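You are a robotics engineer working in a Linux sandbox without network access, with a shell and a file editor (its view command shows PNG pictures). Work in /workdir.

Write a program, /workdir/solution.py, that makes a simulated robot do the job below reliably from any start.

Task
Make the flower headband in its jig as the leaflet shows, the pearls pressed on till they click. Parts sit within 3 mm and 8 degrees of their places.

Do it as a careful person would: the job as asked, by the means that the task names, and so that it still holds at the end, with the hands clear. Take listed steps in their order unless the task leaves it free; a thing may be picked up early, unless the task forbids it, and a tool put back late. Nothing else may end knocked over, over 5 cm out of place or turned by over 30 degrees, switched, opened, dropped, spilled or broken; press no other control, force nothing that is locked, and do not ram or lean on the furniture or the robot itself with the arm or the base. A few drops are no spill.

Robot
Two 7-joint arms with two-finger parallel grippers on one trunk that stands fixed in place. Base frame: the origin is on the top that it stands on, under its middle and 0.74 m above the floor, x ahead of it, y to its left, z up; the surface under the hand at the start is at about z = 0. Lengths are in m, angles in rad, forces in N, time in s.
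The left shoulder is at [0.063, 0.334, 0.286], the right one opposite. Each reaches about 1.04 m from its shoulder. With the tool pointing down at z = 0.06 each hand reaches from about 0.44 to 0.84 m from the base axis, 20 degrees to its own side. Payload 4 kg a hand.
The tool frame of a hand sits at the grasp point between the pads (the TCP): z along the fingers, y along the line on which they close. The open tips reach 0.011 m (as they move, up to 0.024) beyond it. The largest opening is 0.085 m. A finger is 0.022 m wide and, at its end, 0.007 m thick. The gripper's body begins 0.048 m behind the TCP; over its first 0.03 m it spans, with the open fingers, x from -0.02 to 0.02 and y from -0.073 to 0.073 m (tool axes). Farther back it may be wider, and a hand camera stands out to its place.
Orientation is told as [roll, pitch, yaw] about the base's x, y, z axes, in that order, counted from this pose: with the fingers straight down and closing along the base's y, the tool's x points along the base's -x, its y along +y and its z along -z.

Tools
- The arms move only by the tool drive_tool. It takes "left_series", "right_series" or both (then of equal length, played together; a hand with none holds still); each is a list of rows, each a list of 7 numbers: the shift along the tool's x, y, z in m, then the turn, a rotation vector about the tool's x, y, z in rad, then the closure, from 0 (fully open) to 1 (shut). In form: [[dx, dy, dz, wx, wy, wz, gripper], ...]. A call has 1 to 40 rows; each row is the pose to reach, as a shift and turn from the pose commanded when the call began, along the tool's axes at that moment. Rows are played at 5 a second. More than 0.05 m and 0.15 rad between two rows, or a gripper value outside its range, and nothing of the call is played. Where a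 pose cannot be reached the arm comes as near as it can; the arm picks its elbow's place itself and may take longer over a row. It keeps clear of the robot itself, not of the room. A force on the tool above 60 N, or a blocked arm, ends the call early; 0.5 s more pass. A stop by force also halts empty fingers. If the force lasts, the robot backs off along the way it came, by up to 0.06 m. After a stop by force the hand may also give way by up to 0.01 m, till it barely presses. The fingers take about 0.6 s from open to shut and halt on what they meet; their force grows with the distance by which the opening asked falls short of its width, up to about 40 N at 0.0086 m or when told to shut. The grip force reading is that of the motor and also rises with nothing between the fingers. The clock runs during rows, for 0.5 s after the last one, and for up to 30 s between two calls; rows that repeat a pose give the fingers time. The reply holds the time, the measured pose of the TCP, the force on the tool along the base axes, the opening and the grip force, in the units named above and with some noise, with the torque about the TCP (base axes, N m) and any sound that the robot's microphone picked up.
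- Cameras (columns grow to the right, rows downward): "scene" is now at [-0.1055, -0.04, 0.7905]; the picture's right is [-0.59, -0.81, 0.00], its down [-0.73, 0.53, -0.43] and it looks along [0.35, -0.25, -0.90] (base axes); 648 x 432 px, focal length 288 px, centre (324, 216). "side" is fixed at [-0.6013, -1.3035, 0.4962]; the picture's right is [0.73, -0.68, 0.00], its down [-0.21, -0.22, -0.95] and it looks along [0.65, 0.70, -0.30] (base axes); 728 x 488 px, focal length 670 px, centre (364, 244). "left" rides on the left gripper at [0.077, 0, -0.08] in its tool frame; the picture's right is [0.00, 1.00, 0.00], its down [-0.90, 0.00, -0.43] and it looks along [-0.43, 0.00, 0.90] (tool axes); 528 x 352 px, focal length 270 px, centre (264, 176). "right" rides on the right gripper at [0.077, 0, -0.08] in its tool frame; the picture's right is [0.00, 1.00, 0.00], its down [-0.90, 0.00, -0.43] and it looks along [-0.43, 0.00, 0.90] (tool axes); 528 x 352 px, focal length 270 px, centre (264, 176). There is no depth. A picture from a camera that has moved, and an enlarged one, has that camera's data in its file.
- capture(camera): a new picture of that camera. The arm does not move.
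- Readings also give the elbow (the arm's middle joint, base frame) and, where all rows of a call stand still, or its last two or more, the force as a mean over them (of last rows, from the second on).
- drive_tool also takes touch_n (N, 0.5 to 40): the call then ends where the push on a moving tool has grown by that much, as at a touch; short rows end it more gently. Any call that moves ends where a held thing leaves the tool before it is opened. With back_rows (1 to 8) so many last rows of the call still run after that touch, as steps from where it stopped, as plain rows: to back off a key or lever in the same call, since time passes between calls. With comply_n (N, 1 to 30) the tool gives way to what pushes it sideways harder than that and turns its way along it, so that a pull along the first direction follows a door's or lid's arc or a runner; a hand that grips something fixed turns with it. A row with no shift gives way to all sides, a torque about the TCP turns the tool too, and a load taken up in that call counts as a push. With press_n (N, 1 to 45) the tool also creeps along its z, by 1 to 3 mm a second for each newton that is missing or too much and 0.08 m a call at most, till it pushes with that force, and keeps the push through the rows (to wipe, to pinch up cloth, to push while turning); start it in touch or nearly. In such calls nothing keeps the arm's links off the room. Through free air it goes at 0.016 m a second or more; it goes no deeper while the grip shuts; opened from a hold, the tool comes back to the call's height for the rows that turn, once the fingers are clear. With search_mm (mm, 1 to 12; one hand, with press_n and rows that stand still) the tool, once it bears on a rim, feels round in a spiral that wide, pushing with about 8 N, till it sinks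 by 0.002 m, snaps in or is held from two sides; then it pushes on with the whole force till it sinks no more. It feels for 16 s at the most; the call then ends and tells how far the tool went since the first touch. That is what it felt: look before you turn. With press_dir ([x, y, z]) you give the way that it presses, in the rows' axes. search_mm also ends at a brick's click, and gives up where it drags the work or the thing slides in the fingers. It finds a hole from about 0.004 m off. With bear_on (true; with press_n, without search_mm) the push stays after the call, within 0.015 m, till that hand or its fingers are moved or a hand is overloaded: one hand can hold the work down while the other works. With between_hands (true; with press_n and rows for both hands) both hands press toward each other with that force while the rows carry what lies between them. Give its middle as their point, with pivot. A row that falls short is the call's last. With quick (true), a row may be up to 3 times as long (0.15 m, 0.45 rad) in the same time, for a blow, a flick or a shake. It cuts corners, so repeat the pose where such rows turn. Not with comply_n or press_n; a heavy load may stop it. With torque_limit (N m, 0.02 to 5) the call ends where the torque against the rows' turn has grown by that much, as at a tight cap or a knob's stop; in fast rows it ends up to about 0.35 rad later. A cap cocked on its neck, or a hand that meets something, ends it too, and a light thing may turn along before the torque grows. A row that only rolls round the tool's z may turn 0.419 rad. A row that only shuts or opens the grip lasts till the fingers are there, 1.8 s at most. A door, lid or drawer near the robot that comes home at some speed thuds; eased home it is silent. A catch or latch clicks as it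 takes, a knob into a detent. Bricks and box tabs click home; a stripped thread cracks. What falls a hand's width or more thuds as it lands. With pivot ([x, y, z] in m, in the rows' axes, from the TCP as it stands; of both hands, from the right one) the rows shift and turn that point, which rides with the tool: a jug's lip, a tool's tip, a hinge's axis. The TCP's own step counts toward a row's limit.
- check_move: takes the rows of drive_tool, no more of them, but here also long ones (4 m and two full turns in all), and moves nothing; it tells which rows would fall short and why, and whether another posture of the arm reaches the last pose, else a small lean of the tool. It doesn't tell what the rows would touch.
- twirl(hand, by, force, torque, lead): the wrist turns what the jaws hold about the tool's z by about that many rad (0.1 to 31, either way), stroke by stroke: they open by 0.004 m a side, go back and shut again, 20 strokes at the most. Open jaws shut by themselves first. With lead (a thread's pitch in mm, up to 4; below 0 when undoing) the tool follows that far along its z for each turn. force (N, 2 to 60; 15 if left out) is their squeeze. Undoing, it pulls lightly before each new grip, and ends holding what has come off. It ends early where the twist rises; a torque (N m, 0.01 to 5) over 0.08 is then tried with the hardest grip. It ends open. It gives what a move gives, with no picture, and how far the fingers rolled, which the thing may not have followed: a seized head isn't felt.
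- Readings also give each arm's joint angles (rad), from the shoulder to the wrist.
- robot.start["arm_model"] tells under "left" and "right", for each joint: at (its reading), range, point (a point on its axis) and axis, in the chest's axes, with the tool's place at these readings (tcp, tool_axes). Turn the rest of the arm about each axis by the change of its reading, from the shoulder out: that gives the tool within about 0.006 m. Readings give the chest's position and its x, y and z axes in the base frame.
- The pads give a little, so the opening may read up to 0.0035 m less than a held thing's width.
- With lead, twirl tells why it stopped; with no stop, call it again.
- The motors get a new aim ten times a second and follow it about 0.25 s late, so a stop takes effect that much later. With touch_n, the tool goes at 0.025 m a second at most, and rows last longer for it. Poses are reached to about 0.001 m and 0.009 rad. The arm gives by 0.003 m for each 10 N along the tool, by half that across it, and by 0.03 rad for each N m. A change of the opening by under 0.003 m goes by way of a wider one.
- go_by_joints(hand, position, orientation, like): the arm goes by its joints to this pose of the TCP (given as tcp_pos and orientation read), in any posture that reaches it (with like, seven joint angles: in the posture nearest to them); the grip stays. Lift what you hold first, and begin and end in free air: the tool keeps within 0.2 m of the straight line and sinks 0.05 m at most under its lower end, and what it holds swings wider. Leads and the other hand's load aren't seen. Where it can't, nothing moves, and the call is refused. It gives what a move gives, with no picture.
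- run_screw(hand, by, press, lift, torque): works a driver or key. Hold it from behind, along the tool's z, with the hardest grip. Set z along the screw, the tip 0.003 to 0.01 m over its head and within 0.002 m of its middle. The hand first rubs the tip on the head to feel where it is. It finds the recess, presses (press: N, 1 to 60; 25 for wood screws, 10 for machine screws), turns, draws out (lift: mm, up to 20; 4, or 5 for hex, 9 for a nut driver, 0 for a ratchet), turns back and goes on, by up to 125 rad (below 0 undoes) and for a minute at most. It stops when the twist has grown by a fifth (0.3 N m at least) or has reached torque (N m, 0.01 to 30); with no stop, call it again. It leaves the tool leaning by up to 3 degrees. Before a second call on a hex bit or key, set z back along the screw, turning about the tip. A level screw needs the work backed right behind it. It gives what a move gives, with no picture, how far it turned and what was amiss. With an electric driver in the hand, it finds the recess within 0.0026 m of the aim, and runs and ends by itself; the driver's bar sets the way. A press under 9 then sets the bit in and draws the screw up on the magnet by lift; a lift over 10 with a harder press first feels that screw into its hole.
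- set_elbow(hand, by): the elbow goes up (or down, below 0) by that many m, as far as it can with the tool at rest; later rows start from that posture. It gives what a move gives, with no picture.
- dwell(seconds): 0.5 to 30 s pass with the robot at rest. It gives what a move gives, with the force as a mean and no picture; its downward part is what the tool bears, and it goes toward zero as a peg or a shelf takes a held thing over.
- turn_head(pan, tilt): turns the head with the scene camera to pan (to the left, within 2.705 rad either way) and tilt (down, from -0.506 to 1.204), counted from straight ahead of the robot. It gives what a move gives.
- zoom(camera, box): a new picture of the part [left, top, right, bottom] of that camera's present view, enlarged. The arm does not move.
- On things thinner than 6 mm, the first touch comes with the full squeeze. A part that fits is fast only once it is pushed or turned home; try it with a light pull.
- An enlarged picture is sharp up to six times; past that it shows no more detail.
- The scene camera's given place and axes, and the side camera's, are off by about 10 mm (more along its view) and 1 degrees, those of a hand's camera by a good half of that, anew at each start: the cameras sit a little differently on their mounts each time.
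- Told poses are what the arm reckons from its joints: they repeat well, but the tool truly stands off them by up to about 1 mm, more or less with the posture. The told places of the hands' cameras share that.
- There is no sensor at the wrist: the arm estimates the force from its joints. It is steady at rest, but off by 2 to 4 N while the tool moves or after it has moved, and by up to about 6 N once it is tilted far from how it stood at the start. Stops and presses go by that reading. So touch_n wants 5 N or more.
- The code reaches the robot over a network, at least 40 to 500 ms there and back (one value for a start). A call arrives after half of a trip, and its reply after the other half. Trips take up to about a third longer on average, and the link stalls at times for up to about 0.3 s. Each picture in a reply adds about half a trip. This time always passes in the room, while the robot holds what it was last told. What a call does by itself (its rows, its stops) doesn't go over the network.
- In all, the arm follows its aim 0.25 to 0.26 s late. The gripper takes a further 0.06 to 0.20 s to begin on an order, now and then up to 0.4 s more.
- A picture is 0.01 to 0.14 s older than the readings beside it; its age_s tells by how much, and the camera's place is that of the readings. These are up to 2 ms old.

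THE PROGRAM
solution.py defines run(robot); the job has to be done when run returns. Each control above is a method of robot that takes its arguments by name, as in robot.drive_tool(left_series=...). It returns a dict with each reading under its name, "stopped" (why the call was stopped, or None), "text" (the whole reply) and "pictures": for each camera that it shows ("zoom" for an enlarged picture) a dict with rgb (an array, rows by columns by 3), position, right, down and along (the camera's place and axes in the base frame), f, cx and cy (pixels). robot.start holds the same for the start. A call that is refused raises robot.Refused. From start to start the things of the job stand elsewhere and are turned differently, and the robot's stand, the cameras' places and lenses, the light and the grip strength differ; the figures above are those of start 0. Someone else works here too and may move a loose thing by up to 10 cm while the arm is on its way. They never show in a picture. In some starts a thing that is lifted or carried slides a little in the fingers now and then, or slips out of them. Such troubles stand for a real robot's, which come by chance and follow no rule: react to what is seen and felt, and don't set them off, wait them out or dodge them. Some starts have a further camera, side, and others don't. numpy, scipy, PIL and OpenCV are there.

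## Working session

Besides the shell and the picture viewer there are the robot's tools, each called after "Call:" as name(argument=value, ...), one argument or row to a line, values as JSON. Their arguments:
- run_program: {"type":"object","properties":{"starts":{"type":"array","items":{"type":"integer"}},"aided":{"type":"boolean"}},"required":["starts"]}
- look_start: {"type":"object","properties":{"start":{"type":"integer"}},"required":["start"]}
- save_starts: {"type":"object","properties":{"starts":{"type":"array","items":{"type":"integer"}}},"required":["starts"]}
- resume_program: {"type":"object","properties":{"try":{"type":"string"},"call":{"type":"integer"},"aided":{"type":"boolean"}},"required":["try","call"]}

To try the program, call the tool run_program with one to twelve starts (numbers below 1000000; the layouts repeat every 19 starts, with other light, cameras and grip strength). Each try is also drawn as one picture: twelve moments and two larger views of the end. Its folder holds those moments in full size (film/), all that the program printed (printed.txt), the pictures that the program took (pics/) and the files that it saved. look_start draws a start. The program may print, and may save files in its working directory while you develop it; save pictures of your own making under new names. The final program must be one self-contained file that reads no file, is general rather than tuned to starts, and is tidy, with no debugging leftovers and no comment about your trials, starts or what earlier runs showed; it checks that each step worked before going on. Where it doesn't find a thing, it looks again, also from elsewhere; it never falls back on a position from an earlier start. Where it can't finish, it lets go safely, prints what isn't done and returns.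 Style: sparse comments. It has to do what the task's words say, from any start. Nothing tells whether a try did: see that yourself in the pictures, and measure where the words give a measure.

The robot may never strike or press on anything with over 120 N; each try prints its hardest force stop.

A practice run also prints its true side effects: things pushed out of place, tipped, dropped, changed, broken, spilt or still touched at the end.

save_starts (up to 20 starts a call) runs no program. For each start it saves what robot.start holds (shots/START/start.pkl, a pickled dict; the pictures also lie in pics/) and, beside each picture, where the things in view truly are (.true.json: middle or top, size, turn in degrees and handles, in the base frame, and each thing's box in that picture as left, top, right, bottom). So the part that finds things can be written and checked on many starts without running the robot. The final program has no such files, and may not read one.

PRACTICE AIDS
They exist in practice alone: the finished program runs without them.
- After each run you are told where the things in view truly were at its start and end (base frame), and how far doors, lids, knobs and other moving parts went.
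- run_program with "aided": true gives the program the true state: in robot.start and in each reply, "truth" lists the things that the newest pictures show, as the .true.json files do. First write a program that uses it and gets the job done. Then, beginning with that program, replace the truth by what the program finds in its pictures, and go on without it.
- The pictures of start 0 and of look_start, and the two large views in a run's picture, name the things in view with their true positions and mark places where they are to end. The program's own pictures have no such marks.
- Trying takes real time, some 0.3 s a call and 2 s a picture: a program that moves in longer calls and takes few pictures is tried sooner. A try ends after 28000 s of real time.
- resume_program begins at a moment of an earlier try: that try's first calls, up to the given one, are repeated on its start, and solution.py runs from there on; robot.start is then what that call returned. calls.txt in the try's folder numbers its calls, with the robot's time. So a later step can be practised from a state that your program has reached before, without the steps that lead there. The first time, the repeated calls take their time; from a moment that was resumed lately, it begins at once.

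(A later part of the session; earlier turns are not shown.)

```bash
cd /workdir && cat src/d_arm.py src/e_plan.py
```

```text
# ---------------------------------------------------------------- the arms

DOWN = np.diag([-1.0, 1.0, -1.0, 1.0])
MOUNT = frame([0.077, 0, -0.0804], turn([0, deg(-25.5), 0]) @ turn(UP * pi / 2))
WRIST = np.array([0, 0, -0.3095, 1])
NEAREST, FARTHEST, MOST_TWIST = 0.257, 0.722, 2.85
FULL_OPENING, FINGER_HALF = 0.085, 0.011


def pointing(position, yaw, lean=0.0):
    """The tool's pose with the fingers down, leaning about the line on which they close."""
    return frame(position, turn(UP * yaw) @ turn([0, lean, 0])) @ DOWN


def line(start, end, stride=0.04):
    step = step_to(start, end)
    count = int(max(norm(step[:3]) / stride, norm(step[3:]) / 0.13)) + 1
    return [nudged(start, step * (i + 1) / count) for i in range(count)]


def zoom_box(picture, camera, centre, radius):
    local = apply(inv(camera), centre)
    size = np.array(picture['rgb'].shape[1::-1])
    half = size / size[1] * np.clip(picture['f'] * radius / local[2], size[1] / 12, size[1] / 2)
    middle = np.clip(picture['f'] * local[:2] / local[2] + [picture['cx'], picture['cy']], half, size - half)
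    return np.r_[middle - half, middle + half].tolist()


class Arm:
    def __init__(self, robot, side):
        self.robot, self.side = robot, side
        self.outward = 1 if side == 'left' else -1
        start = robot.start
        points = start['arm_model'][side]['point']
        self.shoulder = np.add(start['chest position'], [points[0][0], points[0][1], points[1][2]])
        self.picture = start['pictures'][side]
        self.grey, self.fix = grey_of(self.picture['rgb']), np.zeros(6)
        self.offset, self.looks = np.zeros(3), 0
        self.read(start)
        self.mount = inv(self.pose) @ View(self.picture, self.grey).told
        if norm(step_to(MOUNT, self.mount)) < 0.006:
            self.mount = MOUNT
        self.aim = self.pose
        self.opening = FULL_OPENING
        self.jig = self.grip = self.held = None
        self.heard = ''

    def read(self, reply):
        side = self.side
        rotation = Rotation.from_euler('xyz', reply[side + '_orientation']).as_matrix()
        self.pose = frame(self.offset + reply[side + '_tcp_pos'], rotation) @ DOWN
        self.width, self.force = reply[side + '_width'], np.array(reply[side + '_ft_force'])
        self.joints, self.elbow = reply[side + '_joint angles'], np.array(reply[side + '_elbow'])

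    def bearing(self, poses):
        out = (poses @ WRIST)[..., :3] - self.shoulder
        return np.arctan2(out[..., 1], out[..., 0])

    def twist(self, poses):
        """About the last joint's angle: 0 with the camera facing the arm's own foot."""
        return wrap(yaw_of(poses @ DOWN) - self.bearing(poses) - pi)

    def present_twist(self):
        joint = -self.outward * self.joints[6]
        return joint + wrap(self.twist(self.aim) - joint)

    def rows(self, poses, short=True):
        closure = float(np.clip(1 - self.opening / FULL_OPENING, 0, 1))
        rows = [np.zeros(6)]
        for step in (step_to(self.aim, pose) for pose in poses):
            if norm(step[3:] - rows[-1][3:]) > pi:
                step[3:] *= 1 - 2 * pi / norm(step[3:])
            gap = step - rows[-1]
            count = int(short * max(norm(gap[:3]) / 0.049, norm(gap[3:]) / 0.147)) + 1
            rows += list(np.linspace(rows[-1], step, count + 1)[1:])
        return {self.side + '_series': [[*row.tolist(), closure] for row in rows[1:]]}

    def can_follow(self, poses):
        picks = np.unique(np.linspace(0, len(poses) - 1, 40).round().astype(int))
        try:
            reply = self.robot.check_move(**self.rows([poses[i] for i in picks], short=False))
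        except self.robot.Refused:
            return False
        return 'every row is in reach' in reply['text']

    def drive(self, poses, **options):
        """Plays the poses and tells whether the tool got to the last one."""
        for part in np.array_split(np.array(poses), (len(poses) + 19) // 20):
            way = (part[-1] - self.aim)[:3, 3]
            reply = self.robot.drive_tool(**self.rows(part), **options)
            self.read(reply)
            self.heard += str(reply.get('heard', ''))
            miss = step_to(part[-1], self.pose)
            arrived = not reply['stopped'] and 'press_n' not in options and norm(miss[:3]) < 0.008 and norm(miss[3:]) < 0.04
            if arrived:
                # Rows count from the commanded pose, which isn't told: each free move corrects the guess at it.
                self.aim = nudged(part[-1], 0.6 * miss * (not options and norm(way) > 0.003))
            elif 'touch_n' in options and 'on the line' in str(reply['stopped']):
                self.aim = shifted(part[-1], way * ((self.pose - part[-1])[:3, 3] @ way) / (way @ way))
            else:
                self.aim = self.pose
            if self.held is not None and not self.is_holding():
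                raise Trouble('it slipped out of the fingers')
            if not arrived:
                return False
        return True

    def go(self, pose, stride=0.04, **options):
        return self.drive(line(self.aim, pose, stride) + [pose], **options)

    def rise(self, by, stride=0.015, **options):
        return self.go(shifted(self.aim, UP * by), stride, **options)

    def set_opening(self, opening):
        self.opening = min(opening, FULL_OPENING)
        self.drive([self.aim] * 3)

    def is_holding(self):
        return abs(self.width - self.grip.width) < 0.0035

    def take(self, grip):
        """Closes on a part that lies as the grip expects."""
        self.grip = grip
        self.set_opening(grip.width - 0.009)
        if not self.is_holding():
            self.set_opening(grip.gape)
            raise Trouble('the fingers did not get it')
        self.held = inv(grip.hold)

    def let_go(self):
        self.held = None
        self.set_opening(self.grip.width + 0.008)

    def look(self, centre=None, radius=None):
        if centre is None:
            picture = self.robot.capture(camera=self.side)['pictures'][self.side]
        else:
            box = zoom_box(self.picture, nudged(self.pose @ self.mount, self.fix), centre, radius)
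            picture = self.robot.zoom(camera=self.side, box=box)['pictures']['zoom']
        view = View(picture, self.grey, self.fix)
        view.hand = (view.told @ inv(self.mount), self.width)
        # The tool's readings stand a little off the camera's; everything is reckoned by the camera's.
        self.looks += 1
        self.offset = self.offset + (view.hand[0] - self.pose)[:3, 3] / self.looks
        self.pose = view.hand[0]
        return view


# ---------------------------------------------------------------- planning

Grip = namedtuple('Grip', 'hold width gape dip cost')
LEANS = deg([0, 6, -6, 12, -12, 18, -18, 24, -24])
HOVER, CARRY_Z, PARK_Z = 0.06, 0.068, 0.40
LEAST_CLEARANCE = 0.008
FLATS = deg(36)
BODY = [(0.08, 0, -0.092, 0.022), (0, 0, -0.11, 0.05), (0, 0, -0.19, 0.05), (0, 0, -0.29, 0.065)]


def hand_spheres(opening, band=None):
    """The hand, and the band if it holds it in this pose, as spheres in the tool's frame."""
    spheres = list(BODY)
    for side in (1, -1):
        spheres += [(0, side * (opening / 2 + 0.005), 0.008, 0.015), (0, side * (0.034 + opening / 5), -0.045, 0.024)]
    if band is not None:
        spheres += [(*apply(band, p), 0.003) for p in ARC_R * heading(np.linspace(-ARC_END, ARC_END, 13))]
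        spheres += [(*apply(band, post_foot(post)), PAD_R) for post in POSTS]
    return np.array(spheres)


def grips_for(kind, room_below):
    """Ways to hold a part, each with the tool's pose in the part's frame and the fingertips' dip below its foot."""
    if kind == 'band':
        centre, deepest = BAND_H / 2, -0.0015
        spots = [((ARC_R - 0.0005) * heading(a), a + pi / 2 + flip, 0.005, 0.019, 0.25 if abs(a) < 0.5 else 0)
                 for a in deg([-92, -81, -70, -22, 22, 70, 81, 92]) for flip in (0, pi)]
    elif kind == 'pearl':
        centre, deepest = 0.0, -0.001
        spots = [(np.zeros(3), a, 2 * PEARL_R, 2 * PEARL_R + 0.012, 0) for a in like_turns(kind)]
    else:
        centre, deepest = 0.0, min(0.0055, room_below - 0.0012)
        across = RINGS[kind].across
        spots = [(np.zeros(3), a, across, across + 0.012, 0) for a in np.arange(0, 2 * pi - 0.1, FLATS)]
    grips = []
    for (point, yaw, width, gape, cost), lean in itertools.product(spots, LEANS):
        slant = abs(np.sin(lean))
        # A thin grip moves toward the fingertips' lower corner when the tool leans.
        aside = 0.005 * np.sign(lean) if kind != 'band' and deepest < 0 else 0.0
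        corner = (FINGER_HALF - abs(aside)) * slant
        dip = min(deepest, 0.002 + corner)
        depth = (centre + foot_of(kind) + dip - corner) / np.cos(lean)
        hold = pointing(point + UP * centre, yaw, lean) @ frame([aside, 0, depth - tip_reach(width)])
        grips.append(Grip(hold, width, gape, dip, cost + (8 * slant if deepest < 0.002 else 0) * slant))
    return grips


def finger_room(poses, gape, tip_z, discs):
    """The least distance from the fingertips to the discs (x, y, top, radius) that reach their height."""
    near = discs[discs[:, 2] > tip_z - 0.0005]
    out = near[:, :3] - (poses @ [0, 0, tip_reach(gape), 1])[:, None, :3]
    along, across = (abs(np.sum(out * heading(yaw_of(poses @ DOWN) + a)[:, None], -1)) for a in (0, pi / 2))
    gap = np.hypot(np.maximum(along - FINGER_HALF, 0), np.maximum(abs(across - gape / 2 - 0.005) - 0.005, 0))
    return np.min(gap - near[:, 3], 1, initial=1.0)


def grip_room(kind, pose, grip, discs):
    return finger_room((pose @ grip.hold)[None], grip.gape, pose[2, 3] - foot_of(kind) - grip.dip, discs)[0]


def drags_for(kind, pose, discs, liked):
    """Ways to draw a fallen part along under the shut fingertips: their shift, and a grip on its top. The best first."""
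    centre, downhill = pose[:3, 3], pose[:3, 2] * (1, 1, 0) * (kind in RINGS)
    half = foot_of(kind) + radius_of(kind) * norm(downhill)
    near = discs[discs[:, 2] > centre[2] - half + 0.003]
    found = []
    for yaw, behind in itertools.product(deg(np.arange(0, 360, 15)), (0.0045, 0.0075, FINGER_HALF)):
        way = heading(yaw)
        tips = (FINGER_HALF - behind) * way + UP * half
        grips = [Grip(pointing(tips, yaw + flip, lean) @ frame(UP * -tip_reach(0)), 0, 0, -half - foot_of(kind) + 0.002, 0)
                 for flip in (0, pi) for lean in LEANS[:5]]
        room = grip_room(kind, frame(centre), grips[0], discs)
        free = [np.min(norm((near[:, :3] - centre - d * way)[:, :2]) - near[:, 3], initial=radius_of(kind) + d)
                for d in (0.004, 0.012, 0.024)]
        slope = downhill @ way if norm(downhill) < 0.95 else abs(downhill @ way)
        # A pearl rolls back under the fingertips by half their way.
        stroke = 2 * behind - 0.003
        found.append((sum(free) + 0.5 * stroke + 5 * min(room, 0) + 0.05 * slope + liked @ way, stroke * way, grips))
    return [item[1:] for item in sorted(found, key=lambda item: -item[0])]


class Room:
    """What the hands must keep clear of: the head's mast, the arms' feet, the leaflets and the wall."""

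    def __init__(self, arms):
        self.columns = [(0, 0, 0.055, 0.07), (0, 0, 0.035, 1.0)] + [(*arm.shoulder[:2], 0.06, 0.36) for arm in arms]
        self.jig = self.leaflet = None
        self.pan = 0.0
        self.failed = []

    def clearance(self, poses, spheres):
        points = np.einsum('nij,sj->nsi', poses[:, :3, :3], spheres[:, :3]) + poses[:, None, :3, 3]
        plates = [(*(d * heading(self.pan))[:2], 0.04, 0.13) for d in (0.035, -0.055)]
        gaps = [np.maximum(norm(points[..., :2] - (x, y)) - radius, points[..., 2] - top)
                for x, y, radius, top in self.columns + plates]
        if self.jig is not None:
            x, y, z = np.moveaxis(apply(inv(self.jig), points), -1, 0)
            gaps.append(WALL_BEHIND_JIG - x)
            gaps.append(np.max([NEXT_LEAFLETS[0] - x, NEXT_LEAFLETS[1] - abs(y), z - LEAFLET_H], 0))
            x, y, z = np.moveaxis(apply(inv(self.leaflet), points), -1, 0)
            before = (z * LEAFLET_LEAN - x * LEAFLET_H) / np.hypot(LEAFLET_LEAN, LEAFLET_H)
            gaps.append(np.max([before, abs(y) - LEAFLET_W / 2, z - LEAFLET_H], 0) - 0.005)
            # Only the fingers may come near the table and the flowers.
            flowers = np.min([norm((points - apply(self.jig, post_foot(post)))[..., :2]) for post in POSTS], 0)
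            above = np.minimum(z - 0.025, np.maximum(flowers - 0.02, z - 0.055))
            gaps.append(np.where(np.arange(len(spheres)) < len(BODY), above, 1))
        return np.min(np.min(gaps, 0) - spheres[:, 3], 1)

    def strain(self, arm, poses, spheres):
        """How awkward each pose is for the arm; infinite where it won't do."""
        span = norm((poses @ WRIST)[:, :3] - arm.shoulder)
        twist, clear = abs(arm.twist(poses)), self.clearance(poses, spheres)
        cost = (ramp(span, 0.285, NEAREST) + ramp(span, 0.66, FARTHEST) + ramp(twist, 1.8, MOST_TWIST)
                + 3 * ramp(clear, 0.035, LEAST_CLEARANCE) + 4 * tilt_of(poses @ DOWN))
        fine = (span > NEAREST) & (span < FARTHEST) & (twist < MOST_TWIST) & (clear > LEAST_CLEARANCE)
        return np.where(fine & (abs(arm.bearing(poses)) < 2.6), cost, np.inf)

    def routes(self, arm, start, end, spheres, twist=None):
        """Clear ways between two poses in free air, swinging round the arm's foot; the best first."""
        ends = np.array([start, end])
        twists, bearings = arm.twist(ends), arm.bearing(ends)
        twists[0] = twists[0] if twist is None else twist
        radii, heights = norm((ends @ WRIST)[:, :2] - arm.shoulder[:2]), ends[:, 2, 3]
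        leans = [rotvec_of(frame(yaw=-yaw_of(T @ DOWN)) @ T @ DOWN) for T in ends]
        t = np.linspace(0, 1, 200)
        bearing = np.interp(t, [0, 1], bearings)
        yaw = bearing + np.interp(t, [0, 1], twists) + pi
        rotations = (Rotation.from_rotvec(yaw[:, None] * UP)
                     * Rotation.from_rotvec(leans[0] + t[:, None] * (leans[1] - leans[0])))
        poses = np.tile(np.eye(4), (len(t), 1, 1))
        poses[:, :3, :3] = rotations.as_matrix() @ DOWN[:3, :3]
        to_wrist = poses[:, :3, :3] @ WRIST[:3]
        share = np.clip(0.1 / (abs(bearings[1] - bearings[0]) * radii.mean() + 1e-6), 0.25, 0.5)
        middle = np.sin(pi / 2 * ramp(np.minimum(t, 1 - t), 0, share))
        climb = ramp(t, 0, 2 * share) if heights[1] > heights[0] else ramp(t, 1 - 2 * share, 1)
        least = min(0.015, self.clearance(ends, spheres).min() - 0.003)
        found = []
        for arch, bulge in itertools.product((0, 0.06, 0.15, 0.28), (0, -0.04, 0.04, -0.1, 0.1, -0.2, -0.35)):
            z = heights[0] + (heights[1] - heights[0]) * climb + arch * middle
            above = z + to_wrist[:, 2] - arm.shoulder[2]
            inner, outer = (np.sqrt(np.maximum(span ** 2 - above ** 2, 0.2 ** 2)) for span in (NEAREST, FARTHEST))
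            radius = np.interp(t, [0, 1], radii) + bulge * middle
            radius += (np.clip(radius, inner, outer) - radius) * ramp(np.minimum(t, 1 - t), 0, 0.1)
            poses[:, :3, 3] = arm.shoulder + radius[:, None] * heading(bearing) - to_wrist
            poses[:, 2, 3] = z
            clear = self.clearance(poses[::3], spheres).min()
            if clear > least:
                strides = np.maximum(norm(np.diff(poses[:, :3, 3], axis=0)) / 0.04,
                                     (rotations[:-1].inv() * rotations[1:]).magnitude() / 0.115)
                way = np.r_[0, np.cumsum(strides)]
                picks = np.searchsorted(way, np.linspace(0, way[-1], int(way[-1]) + 2)[1:] - 1e-9)
                length = norm(np.diff(poses[:, :3, 3], axis=0)).sum()
                found.append((length + 2 * arch + 10 * max(0.035 - clear, 0), list(poses[picks[:-1]]) + [end]))
        return [poses for _, poses in sorted(found, key=lambda item: item[0])]

    def viewpoints(self, arm, target, distance, sight=(0, -0.3), twist=None):
        """Poses from which the arm's camera sees the target in the given direction of its picture; the best first."""
        ray = np.array([*sight, 1.0])
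        offset = apply(arm.mount, distance * ray / norm(ray))
        poses = np.array([pointing(np.zeros(3), yaw, lean) for yaw in deg(np.arange(0, 360, 15)) for lean in LEANS])
        poses[:, :3, 3] = target - poses[:, :3, :3] @ offset
        wanted = arm.present_twist() if twist is None else twist
        cost = self.strain(arm, poses, hand_spheres(arm.opening)) + (0.3 if twist is None else 2) * abs(arm.twist(poses) - wanted)
        return [(cost[i], poses[i]) for i in np.argsort(cost) if np.isfinite(cost[i])]

    def choices(self, arms, kind, pose, grips, goals, discs, busy):
        """Arm, grip and goal for moving a part; the least awkward first."""
        found = []
        goals = np.array(goals)
        for arm, grip in itertools.product(arms, grips):
            pick, puts = (pose @ grip.hold)[None], goals @ grip.hold
            spheres = hand_spheres(grip.gape)
            cost = max(self.strain(arm, np.vstack([pick, [shifted(pick[0], UP * HOVER)]]), spheres))
            if np.isinf(cost):
                continue
            cost = cost + np.maximum(self.strain(arm, puts, spheres),
                                     self.strain(arm, np.array([shifted(T, UP * HOVER) for T in puts]), spheres))
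            cost += 6 * ramp(grip_room(kind, pose, grip, discs), 0.003, -0.001)
            cost += 6 * ramp(finger_room(puts, grip.width + 0.008, goals[0, 2, 3] - foot_of(kind) + 0.001, discs), 0.003, -0.001)
            cost += 3 * sum(norm((pick[0] - T)[:3, 3]) < 0.015 and abs(pick[0, :3, 1] @ T[:3, 1]) > 0.9 for T in self.failed)
            cost += grip.cost + 0.15 * abs(arm.twist(puts) - arm.twist(pick))
            cost += 0.1 * abs(arm.twist(pick) - arm.present_twist()) if arm is busy else 1.2
            found += [(c, arm, grip, goal) for c, goal in zip(cost, goals) if np.isfinite(c)]
        return [item[1:] for item in sorted(found, key=lambda item: item[0])]
```

```bash
cd /workdir && sed -n 1,330p src/f_job.py
```

```text
# ---------------------------------------------------------------- the job

Placed = namedtuple('Placed', 'kind post place')
SIGHTS = [(0.27, (0, -0.2)), (0.21, (0.4, -0.28)), (0.28, (-0.4, -0.05)),
          (0.19, (0, -0.22)), (0.27, (0.35, 0)), (0.21, (-0.4, -0.28))]
SPARE_SPOT = np.array([-0.008, 0, 0])
TIP_OVER = deg(55)


def resting(kind, pose):
    """The pose set level on the table, a board or a pedestal, if it is that near one."""
    for height in np.array([0, BOARD_TOP, PEDESTAL]) + foot_of(kind):
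        if abs(pose[2, 3] - height) < 0.002 and tilt_of(pose) < 0.03:
            return frame([*pose[:2, 3], height], yaw=yaw_of(pose))
    return pose


def carrying(kind, pose):
    return frame([*pose[:2, 3], CARRY_Z + foot_of(kind) - 0.02 * (kind == 'band')], pose[:3, :3])


def sits_right(kind, off, slack):
    """Whether a part with this pose in the frame of its place is well within what the job allows."""
    if kind == 'band':
        marks = np.array([post_foot(post) for post in POSTS] + [np.zeros(3)])
        errors = apply(off, marks) - marks
        return norm(errors[:, :2]).max() < 0.0017 * slack and abs(errors[:, 2]).max() < 0.003 * slack
    return abs(off[2, 3]) < 0.0025 * slack and (kind == 'pearl' or (tilt_of(off) < deg(6) and abs(yaw_of(off)) < deg(4) * slack))


class Job:
    def __init__(self, robot):
        self.robot = robot
        self.arms = [Arm(robot, side) for side in ('left', 'right')]
        self.room = Room(self.arms)
        self.room.pan = robot.start['head pan, tilt'][0]
        self.busy = None
        self.scene = robot.start['pictures']['scene']
        self.scene_grey, self.scene_fix = grey_of(self.scene['rgb']), np.zeros(6)
        self.todo, self.made = [('band', 'jig')] + STEPS, []
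        self.leads, self.dismissed = {kind: [] for kind, _ in self.todo}, []
        self.board_yaw = None
        self.boards, self.pedestals = [], []
        self.whereabouts = None

    def make(self):
        self.survey()
        while self.todo:
            self.do_step(*self.todo[0])
            self.todo.pop(0)
        self.check_all()

    def survey(self):
        self.find_jig()
        for arm in self.arms:
            self.park(arm)
        whole, tiles = self.scene_view(), list(self.scene_tiles())
        seen = self.find_jig(whole)
        for arm in sorted(self.arms, key=lambda arm: -norm(arm.shoulder - seen[:3, 3])):
            self.calibrate(arm)
        if not self.able_arms():
            raise Trouble('neither hand got a good look at the jig')
        self.scene_fix = step_to(whole.told, self.room.jig @ inv(seen) @ whole.told)
        for view, centre in tiles:
            view.pose = nudged(view.told, self.scene_fix)
            self.note(view, centre, 0.25)

    def able_arms(self):
        return [arm for arm in self.arms if arm.jig is not None]

    # ---- getting about

    def travel(self, arm, pose, band=None):
        if self.busy not in (None, arm):
            self.park(self.busy)
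        self.busy = arm
        spheres = hand_spheres(max(arm.opening, arm.width), band)
        for route in self.room.routes(arm, arm.aim, pose, spheres, arm.present_twist())[:5]:
            if arm.can_follow(route):
                if not arm.drive(route + [pose]):
                    raise Trouble(f'the {arm.side} hand was stopped on its way')
                return True
        return False

    def park(self, arm):
        self.busy = None
        twist = np.clip(arm.present_twist(), -1.2, 1.2)
        for bearing in arm.outward * deg([110, 80, 50, 20, -10, -25, -40]):
            pose = pointing([*(arm.shoulder + 0.29 * heading(bearing))[:2], PARK_Z], bearing + twist + pi)
            if self.room.clearance(pose[None], hand_spheres(FULL_OPENING))[0] > 0.03 and self.travel(arm, pose):
                break
        self.busy = None

    def go_see(self, arm, target, distance, **wishes):
        arm.opening = FULL_OPENING
        return any(self.travel(arm, pose) for _, pose in self.room.viewpoints(arm, target, distance, **wishes)[:8])

    # ---- the jig and the cameras

    def scene_view(self, centre=None):
        if centre is not None:
            self.room.pan = float(np.arctan2(centre[1], centre[0]))
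            self.robot.turn_head(pan=self.room.pan, tilt=float(min(np.arctan2(0.79, norm(centre[:2]) + 0.1), 1.2)))
        self.scene = self.robot.capture(camera='scene')['pictures']['scene']
        return View(self.scene, self.scene_grey, self.scene_fix)

    def scene_tiles(self):
        for y in (-0.3, 0, 0.3):
            centre = apply(self.room.jig, [-0.02, y, 0])
            view = View(self.scene, self.scene_grey, self.scene_fix)
            if not view.inside(view.project(centre), 70):
                view = self.scene_view(centre)
            picture = self.robot.zoom(camera='scene', box=zoom_box(self.scene, view.pose, centre, 0.24))['pictures']['zoom']
            yield View(picture, self.scene_grey, self.scene_fix), centre

    def jig_views(self, first):
        yield first or View(self.scene, self.scene_grey)
        for arm in self.arms:
            bearing = arm.bearing(arm.aim)
            self.travel(arm, pointing([*(arm.shoulder + 0.29 * heading(bearing))[:2], PARK_Z], bearing + pi))
            self.busy = None
        for y in (0, -0.4, 0.4):
            yield self.scene_view(np.array([0.3, y, 0]))
        for arm in self.arms:
            yield arm.look()

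    def find_jig(self, first=None):
        for view in self.jig_views(first):
            for _, jig in spot_jig(view, (0.3, 0), 0.8):
                score, leaflet = spot_leaflet(view, jig)
                if score > 0.5:
                    self.room.jig, self.room.leaflet = jig, leaflet
                    return jig
        raise Trouble('the jig and its leaflet were not found')

    def calibrate(self, arm):
        """Finds where the arm's camera really sits, from views of the jig's white line all round."""
        jig, views = self.room.jig, []
        if norm((jig[:3, 3] - arm.shoulder)[:2]) > 0.8:
            return
        for twist, (distance, sight) in zip(np.copysign(1, arm.present_twist()) * np.linspace(2.1, -2.1, 6), SIGHTS):
            if not self.go_see(arm, jig[:3, 3], distance, sight=sight, twist=twist):
                continue
            if not views:
                view = arm.look()
                found = [pose for _, pose in spot_jig(view, jig[:3, 3], 0.16) if abs(yaw_of(inv(jig) @ pose)) < 0.3]
                if not found:
                    continue
                jig = found[0]
            views.append(arm.look(jig[:3, 3], 0.11))
            fit = refine('arc', views, jig, [0.02, 0.02, 0, 0, 0, 0], 0.012, fix=arm.fix)
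            jig, arm.fix = fit.pose, fit.fix
        if len(views) < 3:
            return
        yaw = yaw_of(refine('plate', views, jig, [0.002, 0.002, 0, 0, 0, 0.1], 0.008, least=0.003).pose)
        fit = refine('arc', views, frame(jig[:3, 3], yaw=yaw), [0.02, 0.02, 0, 0, 0, 0], 0.002, fix=arm.fix)
        if fit.share > 0.5:
            arm.jig, arm.fix = fit.pose, fit.fix
            self.room.leaflet = fit.pose @ inv(self.room.jig) @ self.room.leaflet
            self.room.jig = fit.pose

    # ---- finding the parts

    def spot(self, kind, view, centre, half):
        leaflet = self.room.leaflet
        if kind == 'band':
            found = spot_band(view, centre, half, 0.004, leaflet)
        elif kind == 'pearl':
            found = spot_pearls(view, centre, half, PEDESTAL, leaflet)
        else:
            found = spot_rings(view, kind, centre, half, PEDESTAL - 0.003, leaflet)
        known = [point for other, point in self.dismissed if other == kind]
        known += [(self.room.jig @ part.place)[:3, 3] for part in self.made if part.kind == kind]
        return [(score, pose) for score, pose in found
                if np.all(abs(apply(inv(self.room.jig), pose[:3, 3])[:2] - (-0.04, 0)) < (0.3, 0.56))
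                and all(norm(view.at_height(pose[:3, 3], point[2]) - point) > 0.012 for point in known)]

    def note(self, view, centre, half):
        """Keeps what the view shows of the parts still wanted; a hand's view counts for more than the head's."""
        for kind in {kind for kind, _ in self.todo}:
            for score, pose in self.spot(kind, view, centre, half):
                if view.hand is not None or score > 0.1:
                    self.add_lead(kind, score if view.hand is None else 2 * score, pose)

    def drop_leads(self, kind, pose):
        near = [lead for lead in self.leads[kind] if norm((lead[1] - pose)[:2, 3]) < 0.02]
        self.leads[kind] = [lead for lead in self.leads[kind] if all(lead is not other for other in near)]
        return near

    def add_lead(self, kind, score, pose):
        best = max([(score, pose)] + self.drop_leads(kind, pose), key=lambda lead: lead[0])
        self.leads[kind] = sorted(self.leads[kind] + [best], key=lambda lead: -lead[0])

    def wider_looks(self):
        if self.busy is not None:
            self.park(self.busy)
        self.scene_view()
        for view, centre in self.scene_tiles():
            self.note(view, centre, 0.25)
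        yield
        self.dismissed = []
        for y, x in itertools.product((0, -0.2, 0.2, -0.4, 0.4), (-0.12, 0.08)):
            centre = apply(self.room.jig, [x, y, 0])
            for arm in sorted(self.able_arms(), key=lambda arm: abs(norm((centre - arm.shoulder)[:2]) - 0.42)):
                if self.go_see(arm, centre, 0.3, sight=(0, -0.15)):
                    self.note(arm.look(), centre, 0.22)
                    break
            yield

    def locate(self, kind, post):
        """Follows the leads, and looks ever more widely, till a hand's camera has measured such a part."""
        for _ in itertools.chain([None], self.wider_looks()):
            for _ in range(6):
                pose = self.inspect(kind, post, self.leads[kind].pop(0)[1]) if self.leads[kind] else None
                if pose is not None:
                    return pose
        raise Trouble(f'no {kind} part was found')

    def inspect(self, kind, post, rough):
        options = self.room.choices(self.able_arms(), kind, rough, grips_for(kind, 0), self.goals(kind, post),
                                    np.empty((0, 4)), self.busy)
        for arm in dict.fromkeys([arm for arm, _, _ in options[:1]] + self.able_arms()):
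            if self.go_see(arm, rough[:3, 3], 0.3 if kind == 'band' else 0.21, sight=(0, -0.25)):
                break
        else:
            return None
        whole = arm.look()
        self.note(whole, rough[:3, 3], 0.16)
        near = self.spot(kind, whole, rough[:3, 3], 0.2 if kind == 'band' else 0.14)
        for _, guess in sorted(near, key=lambda lead: norm((lead[1] - rough)[:2, 3]) - 0.2 * min(lead[0], 0.6))[:3]:
            self.drop_leads(kind, guess)
            view = arm.look(guess[:3, 3], radius_of(kind) + 0.012)
            pose = self.measure(kind, view, guess, 0.005 if kind == 'band' else 0.003, depth=0.015)
            if kind == 'pearl' and (pose is None or not self.on_pedestal(kind, pose)):
                pose = self.study_pearl(arm, view, guess)
            elif kind in RINGS and (pose is None or tilt_of(pose) > deg(6)):
                pose = self.study_ring(kind, arm, view, guess)
            if pose is not None:
                self.boards = boards_near(whole, pose[:3, 3])
                return self.squared(kind, resting(kind, pose))
            self.dismissed.append((kind, guess[:3, 3]))
        return None

    def side_views(self, arm, point, radius):
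        return [arm.look(point, radius) for sight in ((0.4, -0.25), (-0.4, -0.25)) if self.go_see(arm, point, 0.18, sight=sight)]

    def study_ring(self, kind, arm, view, guess):
        """Measures a ring that may lean on something, from two more sides."""
        centres = [view.at_height(guess[:3, 3], z) for z in (0.015, 0.042)]
        fit = max((ring_posture(kind, [view], centre, self.covers(kind, centre)) for centre in centres), key=lambda fit: fit.share)
        if fit.share < 0.55:
            return None
        centre = fit.pose[:3, 3]
        fit = ring_posture(kind, [view] + self.side_views(arm, centre, radius_of(kind) + 0.015), centre, self.covers(kind, centre))
        return fit.pose if fit.share > 0.6 else None

    def study_pearl(self, arm, view, guess):
        """Measures a pearl that may lie any way up, from two more sides."""
        spread = [0.015] * 3 + [0] * 3

        def as_ball(view, reach):
            return refine('ball', [view], refine('pearl', [view], guess, spread, reach, least=0.002).pose, spread, 0, least=0.0015)

        first = as_ball(view, 0.003)
        if first.share < 0.4:
            return None
        guess = first.pose
        views = [view] + self.side_views(arm, guess[:3, 3], 0.025)
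        if len(views) < 2:
            return None
        centres = [guess[:3, 3]] + [as_ball(view, 0.007).pose[:3, 3] for view in views[1:]]
        pose = frame(np.mean(centres, 0), pearl_posture(views, centres))
        fits = [refine('pearl', [view], pose, spread, 0.004, shaded=True) for view in views]
        pose = refine('pearl', views, pose, spread, 0.004, shaded=True).pose
        # A bead of another size seems nearer or farther in each view than the views agree on.
        if np.mean([fit.share for fit in fits]) < 0.7 or np.mean([norm((fit.pose - pose)[:3, 3]) for fit in fits]) > 0.007:
            return None
        return frame(pose[:3, 3]) if tilt_of(pose) < deg(30) else pose

    def covers(self, kind, point):
        return [(centre, radius + 0.001) for centre, radius in self.flowers() if centre[2] > point[2] + foot_of(kind) + 0.003]

    def measure(self, kind, view, pose, reach, also_covered=(), **options):
        return measure(kind, view, pose, reach, self.covers(kind, pose[:3, 3]) + list(also_covered), **options)

    # ---- what goes where

    def on_pedestal(self, kind, pose):
        return abs(pose[2, 3] - foot_of(kind) - PEDESTAL) < 0.003 and norm((pose - self.room.jig)[:2, 3]) > 0.12

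    def squared(self, kind, pose):
        """Rings are held in line with the way they lay on their board: turns the frame to that petal."""
        if kind not in RINGS:
            return pose
        if self.board_yaw is None:
            self.board_yaw = yaw_of(pose)
        turns = like_turns(kind)
        return pose @ frame(yaw=turns[np.argmin(abs(wrap(yaw_of(pose) + turns - self.board_yaw, FLATS)))])

    def goals(self, kind, post):
        if kind == 'band':
            return [self.room.jig]
        layer = sum(part.post == post for part in self.made)
        seat = post_foot(post) + UP * (BAND_H + RING_H * layer + foot_of(kind))
        return [self.room.jig @ frame(seat, yaw=PETAL_YAW + a) for a in like_turns(kind)]

    def flowers(self):
        return [(apply(self.room.jig, place[:3, 3]) + UP * foot_of(kind), radius_of(kind)) for kind, _, place in self.made[1:]]

    def obstacles(self, kind):
        """What the fingers must miss, as discs: x, y, top and radius."""
        edge, out = plate_edges(30)
        on_jig = [((x, y, PIN_H), PIN_R) for x, y in PINS] + [(p, 0.006) for p in edge - 0.006 * out]
        if kind != 'band':
            on_jig += [(post_foot(post) + UP * BAND_H, PAD_R) for post in POSTS]
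            on_jig += [(post_foot(post) + UP * height, POST_R) for post, (_, height) in POSTS.items()]
            on_jig += [(p + UP * BAND_H, 0.003) for p in ARC_R * heading(np.linspace(-ARC_END, ARC_END, 50))]
        discs = [(apply(self.room.jig, centre), radius) for centre, radius in on_jig]
        discs += self.flowers() + [(p, 0.002) for p in self.boards] + [(p, 0.005) for p in self.pedestals]
        return np.array([[*centre, radius] for centre, radius in discs])

    def plan(self, kind, pose, goals, grips=None):
        grips = grips or grips_for(kind, PEDESTAL - BOARD_TOP if self.on_pedestal(kind, pose) else 0)
        tried = []
        for arm, grip, goal in self.room.choices(self.able_arms(), kind, pose, grips, goals, self.obstacles(kind), self.busy):
            pick, put = pose @ grip.hold, goal @ grip.hold
            if sum(other is arm for other, _, _ in tried) >= 15 or any(
                    other is arm and norm(step_to(a, pick)) + norm(step_to(b, put)) < 0.3 for other, a, b in tried):
```

```bash
cd /workdir && sed -n 330,629p src/f_job.py
```

```text
                    other is arm and norm(step_to(a, pick)) + norm(step_to(b, put)) < 0.3 for other, a, b in tried):
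                continue
            tried.append((arm, pick, put))
            if self.busy not in (None, arm):
                self.park(self.busy)
            there = self.room.routes(arm, arm.aim, shifted(pick, UP * HOVER), hand_spheres(grip.gape), arm.present_twist())
            high, over = carrying(kind, pose) @ grip.hold, carrying(kind, goal) @ grip.hold
            back = self.room.routes(arm, high, over, hand_spheres(grip.width, inv(grip.hold) if kind == 'band' else None))
            if there and back and arm.can_follow(there[0] + [pick, pick, high] + back[0] + [put, put]):
                return arm, grip, inv(self.room.jig) @ goal
        raise Trouble('no hand can take it to its place')

    # ---- one step

    def do_step(self, kind, post):
        self.room.failed, misses, drags = [], [], []
        for _ in range(16):
            pose = self.whereabouts = self.locate(kind, post)
            point = pose[:3, 3]
            missed = sum(norm(point - other) < 0.01 for other in misses)
            tried = [way for other, way in drags if norm(point - other) < 0.003]
            try:
                if self.has_fallen(kind, pose) and missed + 2 * self.is_hemmed_in(kind, pose) > 2 * len(tried) + 1:
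                    drags.append((point, self.drag_clear(kind, pose, tried)))
                    self.recover(kind)
                elif kind == 'pearl' and tilt_of(pose) > deg(30):
                    self.stand_up(pose)
                else:
                    return self.put_on(kind, post, pose)
            except (Trouble, self.robot.Refused) as trouble:
                print(f'{kind} ({post}): {trouble}; looking again')
                misses.append(point)
                self.recover(kind)
        raise Trouble(f'the {kind} part would not go on')

    def put_on(self, kind, post, pose):
        arm, grip, place = self.plan(kind, pose, self.goals(kind, post))
        self.pick(kind, arm, grip, pose)
        self.whereabouts = arm.jig @ place
        if kind == 'band':
            self.seat_band(arm)
        else:
            self.thread(kind, post, arm, arm.jig @ place)
        if kind != 'pearl':
            self.straighten(Placed(kind, post, place))
        self.made.append(Placed(kind, post, place))

    def recover(self, kind):
        """Frees the hand, notes where to look for the part, and looks over what is already made."""
        self.free_hand(kind)
        x, y, z = self.whereabouts[:3, 3]
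        self.dismissed = []
        self.add_lead(kind, np.inf, frame([x, y, min(z, PEDESTAL)], yaw=yaw_of(self.whereabouts)))
        if self.busy is not None and norm((self.whereabouts - self.room.jig)[:2, 3]) < 0.15:
            with suppress(Trouble):
                self.check_all()

    def free_hand(self, kind):
        """Sets down what the hand holds and draws back."""
        arm = self.busy
        if arm is not None and arm.held is not None:
            with suppress(Trouble):
                if arm.is_holding():
                    self.set_down(kind, arm)
            self.whereabouts = arm.pose @ arm.held
            arm.let_go()
        if arm is not None and arm.aim[2, 3] < 0.1:
            arm.rise(HOVER)

    def set_down(self, kind, arm):
        """Lowers what the hand holds till it rests; over the jig, in the free middle of the band."""
        part = arm.pose @ arm.held
        if kind != 'band' and norm((part - arm.jig)[:2, 3]) < 0.15:
            arm.go(carrying(kind, part) @ inv(arm.held), 0.01)
            part = frame(apply(arm.jig, SPARE_SPOT), part[:3, :3])
            arm.go(carrying(kind, part) @ inv(arm.held), 0.02)
        arm.rise(foot_of(kind) - (arm.pose @ arm.held)[2, 3], 0.003, touch_n=6)

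    def grasp(self, kind, arm, grip, pose):
        arm.opening = grip.gape
        if not self.travel(arm, shifted(pose @ grip.hold, UP * HOVER)):
            raise Trouble('no way to it')
        pose = self.measure(kind, arm.look(pose[:3, 3], radius_of(kind) + 0.008), pose, 0.003)
        if pose is None:
            raise Trouble('it no longer lies where it did')
        pick = pose @ grip.hold
        self.room.failed.append(pick)
        if not (arm.go(shifted(pick, UP * 0.03), 0.02) and arm.go(shifted(pick, UP * 0.018), 0.01)
                and arm.go(pick, 0.004, touch_n=8)):
            raise Trouble('the fingers met something')
        off = step_to(arm.pose, pick)
        arm.take(grip._replace(hold=grip.hold @ frame([-off[0], 0, -off[2]])))
        self.room.failed.pop()

    def pick(self, kind, arm, grip, pose):
        self.grasp(kind, arm, grip, pose)
        if self.on_pedestal(kind, pose):
            self.pedestals.append(np.r_[pose[:2, 3], PEDESTAL])
        arm.rise(0.008, 0.004)
        arm.go(carrying(kind, arm.aim @ arm.held) @ inv(arm.held), 0.015)

    def look_in_hand(self, kind, arm, view=None):
        """Measures how the part has slid or turned in the fingers."""
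        expected = arm.pose @ arm.held
        view = view or arm.look(expected[:3, 3], radius_of(kind) + 0.012)
        pose = self.measure(kind, view, expected, 0.006, free=kind != 'band')
        if pose is None:
            return
        if kind != 'band':
            # In the hand's shade a part looks a little smaller, and so farther, than it is.
            sight = (pose[:3, 3] - view.eye) / norm(pose[:3, 3] - view.eye)
            pose = shifted(pose, -sight * np.clip(sight @ (pose - expected)[:3, 3], 0.0004, 0.0016))
        arm.held = inv(arm.pose) @ pose

    def seat_band(self, arm):
        if not self.travel(arm, carrying('band', arm.jig) @ inv(arm.held), band=arm.held):
            raise Trouble('no way to the jig')
        self.look_in_hand('band', arm)
        seat = arm.jig @ inv(arm.held)
        for height in (0.028, 0.018):
            arm.go(shifted(seat, UP * height), 0.01)
        arm.go(shifted(seat, UP * 0.0005), 0.002, touch_n=7)
        arm.let_go()
        arm.rise(HOVER)

    def post_shift(self, arm, post, view, hand_disc):
        """How far the post stands off its place, judged by the ring or the pad round it."""
        kind, _, place = [part for part in self.made if part.post in (post, 'jig')][-1]
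        pose = self.measure(kind, view, arm.jig @ place, 0.004, [hand_disc], depth=0.002)
        if pose is None:
            raise Trouble('its post is not to be seen')
        foot = apply(inv(place), post_foot(post) + UP * place[2, 3])
        return (apply(pose, foot) - apply(arm.jig @ place, foot)) * (1, 1, 0)

    def thread(self, kind, post, arm, goal):
        over = carrying(kind, goal) @ inv(arm.held)
        if not (self.travel(arm, shifted(over, 0.022 * heading(yaw_of(over @ DOWN)))) or self.travel(arm, over)):
            raise Trouble('no way to its post')
        lookout, foot = arm.aim, goal[2, 3] - foot_of(kind)
        tip = JIG_TOP + POSTS[post][1] - foot
        arm.heard = ''
        for feel in (False, True, True):
            view = arm.look((goal + arm.pose @ arm.held)[:3, 3] / 2, 0.042)
            self.look_in_hand(kind, arm, view)
            shift = self.post_shift(arm, post, view, ((arm.pose @ arm.held)[:3, 3], radius_of(kind) + 0.002))
            seat = shifted(goal, shift) @ inv(arm.held)
            fingertips = apply(seat, [(side * FINGER_HALF, 0, tip_reach(arm.width)) for side in (1, -1)])
            low = max(foot - fingertips[:, 2].min() + 0.001, 0.001)
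            if low > tip - 0.0035:
                raise Trouble('it has slid too far up the fingers')
            for height in (0.013, 0.008, 0.003):
                arm.go(shifted(seat, UP * (tip + height)), 0.015)
            arm.go(shifted(seat, UP * low), 0.0015, touch_n=10)
            threaded = seat[2, 3] + min(low + 0.002, tip - 0.0025)
            if feel and arm.pose[2, 3] > threaded:
                arm.drive([arm.aim] * 2, press_n=8, search_mm=4)
            if arm.pose[2, 3] < threaded:
                break
            arm.go(shifted(seat, UP * (tip + 0.013)), 0.005)
            arm.go(lookout, 0.015)
        else:
            raise Trouble('it would not go onto its post')
        # The band has play in the jig: the part on the post draws it back to its place.
        arm.go(shifted(arm.aim, UP * max(seat[2, 3] + low - arm.aim[2, 3], 0) - shift), 0.001)
        if kind == 'pearl':
            self.click(arm, goal)
        arm.let_go()
        arm.rise(HOVER)

    def click(self, arm, goal):
        """Presses the pearl home, taking a fresh grip if the fingers were in the way."""
        for _ in range(3):
            if 'snap' not in arm.heard:
                arm.rise((goal - arm.aim @ arm.held)[2, 3] - 0.005, 0.0015, touch_n=14)
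            if 'snap' in arm.heard:
                arm.rise((goal - arm.aim @ arm.held)[2, 3])
                return
            arm.let_go()
            arm.go(shifted(goal, UP * 0.001) @ arm.grip.hold, 0.002)
            arm.take(arm.grip)
        arm.let_go()
        raise Trouble('it did not click')

    # ---- parts that have fallen

    def has_fallen(self, kind, pose):
        posts = apply(self.room.jig, [post_foot(post) for post in POSTS])
        mounted = self.on_pedestal(kind, pose) or norm((posts - pose[:3, 3])[:, :2]).min() < 0.003
        return kind != 'band' and not (mounted and tilt_of(pose) < deg(10))

    def is_hemmed_in(self, kind, pose):
        pose, discs = frame(pose[:3, 3]) if kind == 'pearl' else pose, self.obstacles(kind)
        upright_grips = grips_for(kind, 0)[::len(LEANS)]
        return tilt_of(pose) > deg(25) or all(grip_room(kind, pose, grip, discs) < 0.0015 for grip in upright_grips)

    def drag_clear(self, kind, pose, tried):
        """Draws a part away from what it lies against, or over onto its face; tells which way."""
        start = frame(pose[:3, 3])
        inward = (self.room.jig - start)[:3, 3] * (1, 1, 0)
        liked = 0.008 * inward / (norm(inward) + 0.01) - 0.04 * sum(tried)
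        for stroke, grips in drags_for(kind, pose, self.obstacles(kind), liked)[:8]:
            with suppress(Trouble):
                arm, grip, _ = self.plan(kind, start, [shifted(start, stroke)], grips)
                break
        else:
            return np.zeros(3)
        top, arm.opening = start @ grip.hold, 0
        if self.travel(arm, shifted(top, UP * HOVER)) and arm.go(shifted(top, UP * 0.012), 0.015):
            arm.go(shifted(top, UP * -0.003), 0.002, touch_n=5)
            arm.drive([arm.aim] * 3 + line(arm.aim, shifted(arm.aim, stroke), 0.0015), press_n=6)
        return stroke / norm(stroke)

    def stand_up(self, pose):
        """Lays a fallen pearl in the middle of the band, tipping it toward upright on the way."""
        lying = frame(pose[:3, 3], yaw=np.arctan2(-pose[1, 2], -pose[0, 2]))
        spots = [self.room.jig @ frame(SPARE_SPOT + UP * PEARL_R, yaw=a) for a in like_turns('pearl')]
        # The pearl sits in the corner of the fingertips that goes down as the tool leans.
        hold = pointing(np.zeros(3), 0) @ frame([FINGER_HALF - 0.0045, 0, 0.0045 - tip_reach(2 * PEARL_R)])
        corner = Grip(hold, 2 * PEARL_R, 2 * PEARL_R + 0.012, -0.003, 0)
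        choice = None
        if grip_room('pearl', lying, corner, self.obstacles('pearl')) > 0.002 and all(
                norm((T - pose)[:2, 3]) > 0.02 for T in self.room.failed):
            with suppress(Trouble):
                choice = self.plan('pearl', lying, [spot @ frame(rotation=turn([0, TIP_OVER, 0])) for spot in spots], [corner])
        arm, grip, place = choice or self.plan('pearl', lying, spots)
        self.pick('pearl', arm, grip._replace(hold=inv(pose) @ lying @ grip.hold), pose)
        goal = arm.jig @ place
        if not self.travel(arm, carrying('pearl', goal) @ grip.hold):
            raise Trouble('no way to the jig')
        arm.go(shifted(goal, UP * 0.012) @ grip.hold, 0.015)
        arm.go(shifted(goal, UP * -0.001) @ grip.hold, 0.002, touch_n=6)
        arm.let_go()
        arm.rise(HOVER)
        self.add_lead('pearl', np.inf, frame(goal[:3, 3]))

    # ---- checking

    def observe(self, part):
        """Measures a part in its place."""
        kind, _, place = part
        arm, goal = self.busy, self.busy.jig @ place
        view = arm.look(apply(goal, [0.01 * (kind == 'band'), 0, 0]), radius_of(kind) + 0.008)
        pose = self.measure(kind, view, goal, 0.004, needed=0.5 if kind == 'pearl' else 0.68)
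        if pose is None or norm((pose - goal)[:3, 3]) > 0.008:
            raise Trouble(f'the {kind} part is not in its place')
        return min((pose @ frame(yaw=a) for a in like_turns(kind)), key=lambda T: abs(yaw_of(inv(goal) @ T)))

    def observe_band(self):
        arm, rings = self.busy, self.made[1:4]
        self.go_see(arm, apply(arm.jig, [0.02, 0, 0]), 0.21, sight=(0, -0.25))
        pose = self.observe(Placed('band', 'jig', frame()))
        if len(rings) < 2 or tilt_of(pose) > deg(2.5):
            return pose
        # The flowers hide the pads, and tell the band's turn better than what is left of its outline.
        wanted = np.array([part.place[:3, 3] for part in rings]) * (1, 1, 0)
        seen = apply(inv(arm.jig), [self.observe(part)[:3, 3] for part in rings]) * (1, 1, 0)
        spokes = wanted - wanted.mean(0)
        yaw = np.arctan2(np.cross(spokes, seen)[:, 2].sum(), np.sum(spokes * seen))
        return arm.jig @ frame(seen.mean(0) - turn(UP * yaw) @ wanted.mean(0), yaw=yaw)

    def straighten(self, part):
        """Slides or turns a part true in its place if need be; tells whether it had to."""
        kind, _, place = part
        for attempt in range(5):
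            pose = self.observe_band() if kind == 'band' else self.observe(part)
            looker = self.busy
            if sits_right(kind, inv(looker.jig @ place) @ pose, 1 + 0.12 * attempt):
                return attempt > 0
            arm, grip, _ = self.plan(kind, pose, [self.room.jig @ place])
            self.grasp(kind, arm, grip, pose)
            if kind == 'band':
                arm.held = inv(arm.pose) @ arm.jig @ inv(looker.jig) @ pose
            else:
                self.look_in_hand(kind, arm)
            arm.go(shifted(arm.jig @ place, UP * 0.0003) @ inv(arm.held), 0.001, touch_n=12)
            arm.let_go()
            arm.rise(HOVER)
        raise Trouble(f'the {kind} part would not sit true')

    def check_all(self):
        try:
            for _ in range(3):
                if not any(self.straighten(part) for part in self.made):
                    return
        finally:
            if self.busy is not None and self.busy.held is not None:
                self.busy.let_go()
                self.busy.rise(HOVER)


def run(robot):
    job = Job(robot)
    try:
        job.make()
    except (Trouble, robot.Refused) as trouble:
        left = ', '.join(f'{kind} ({post})' for kind, post in job.todo) or 'the last check'
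        print(f'Stopped: {trouble}. Not done: {left}')
    with suppress(Trouble, robot.Refused):
        if job.busy is not None:
            job.park(job.busy)
```

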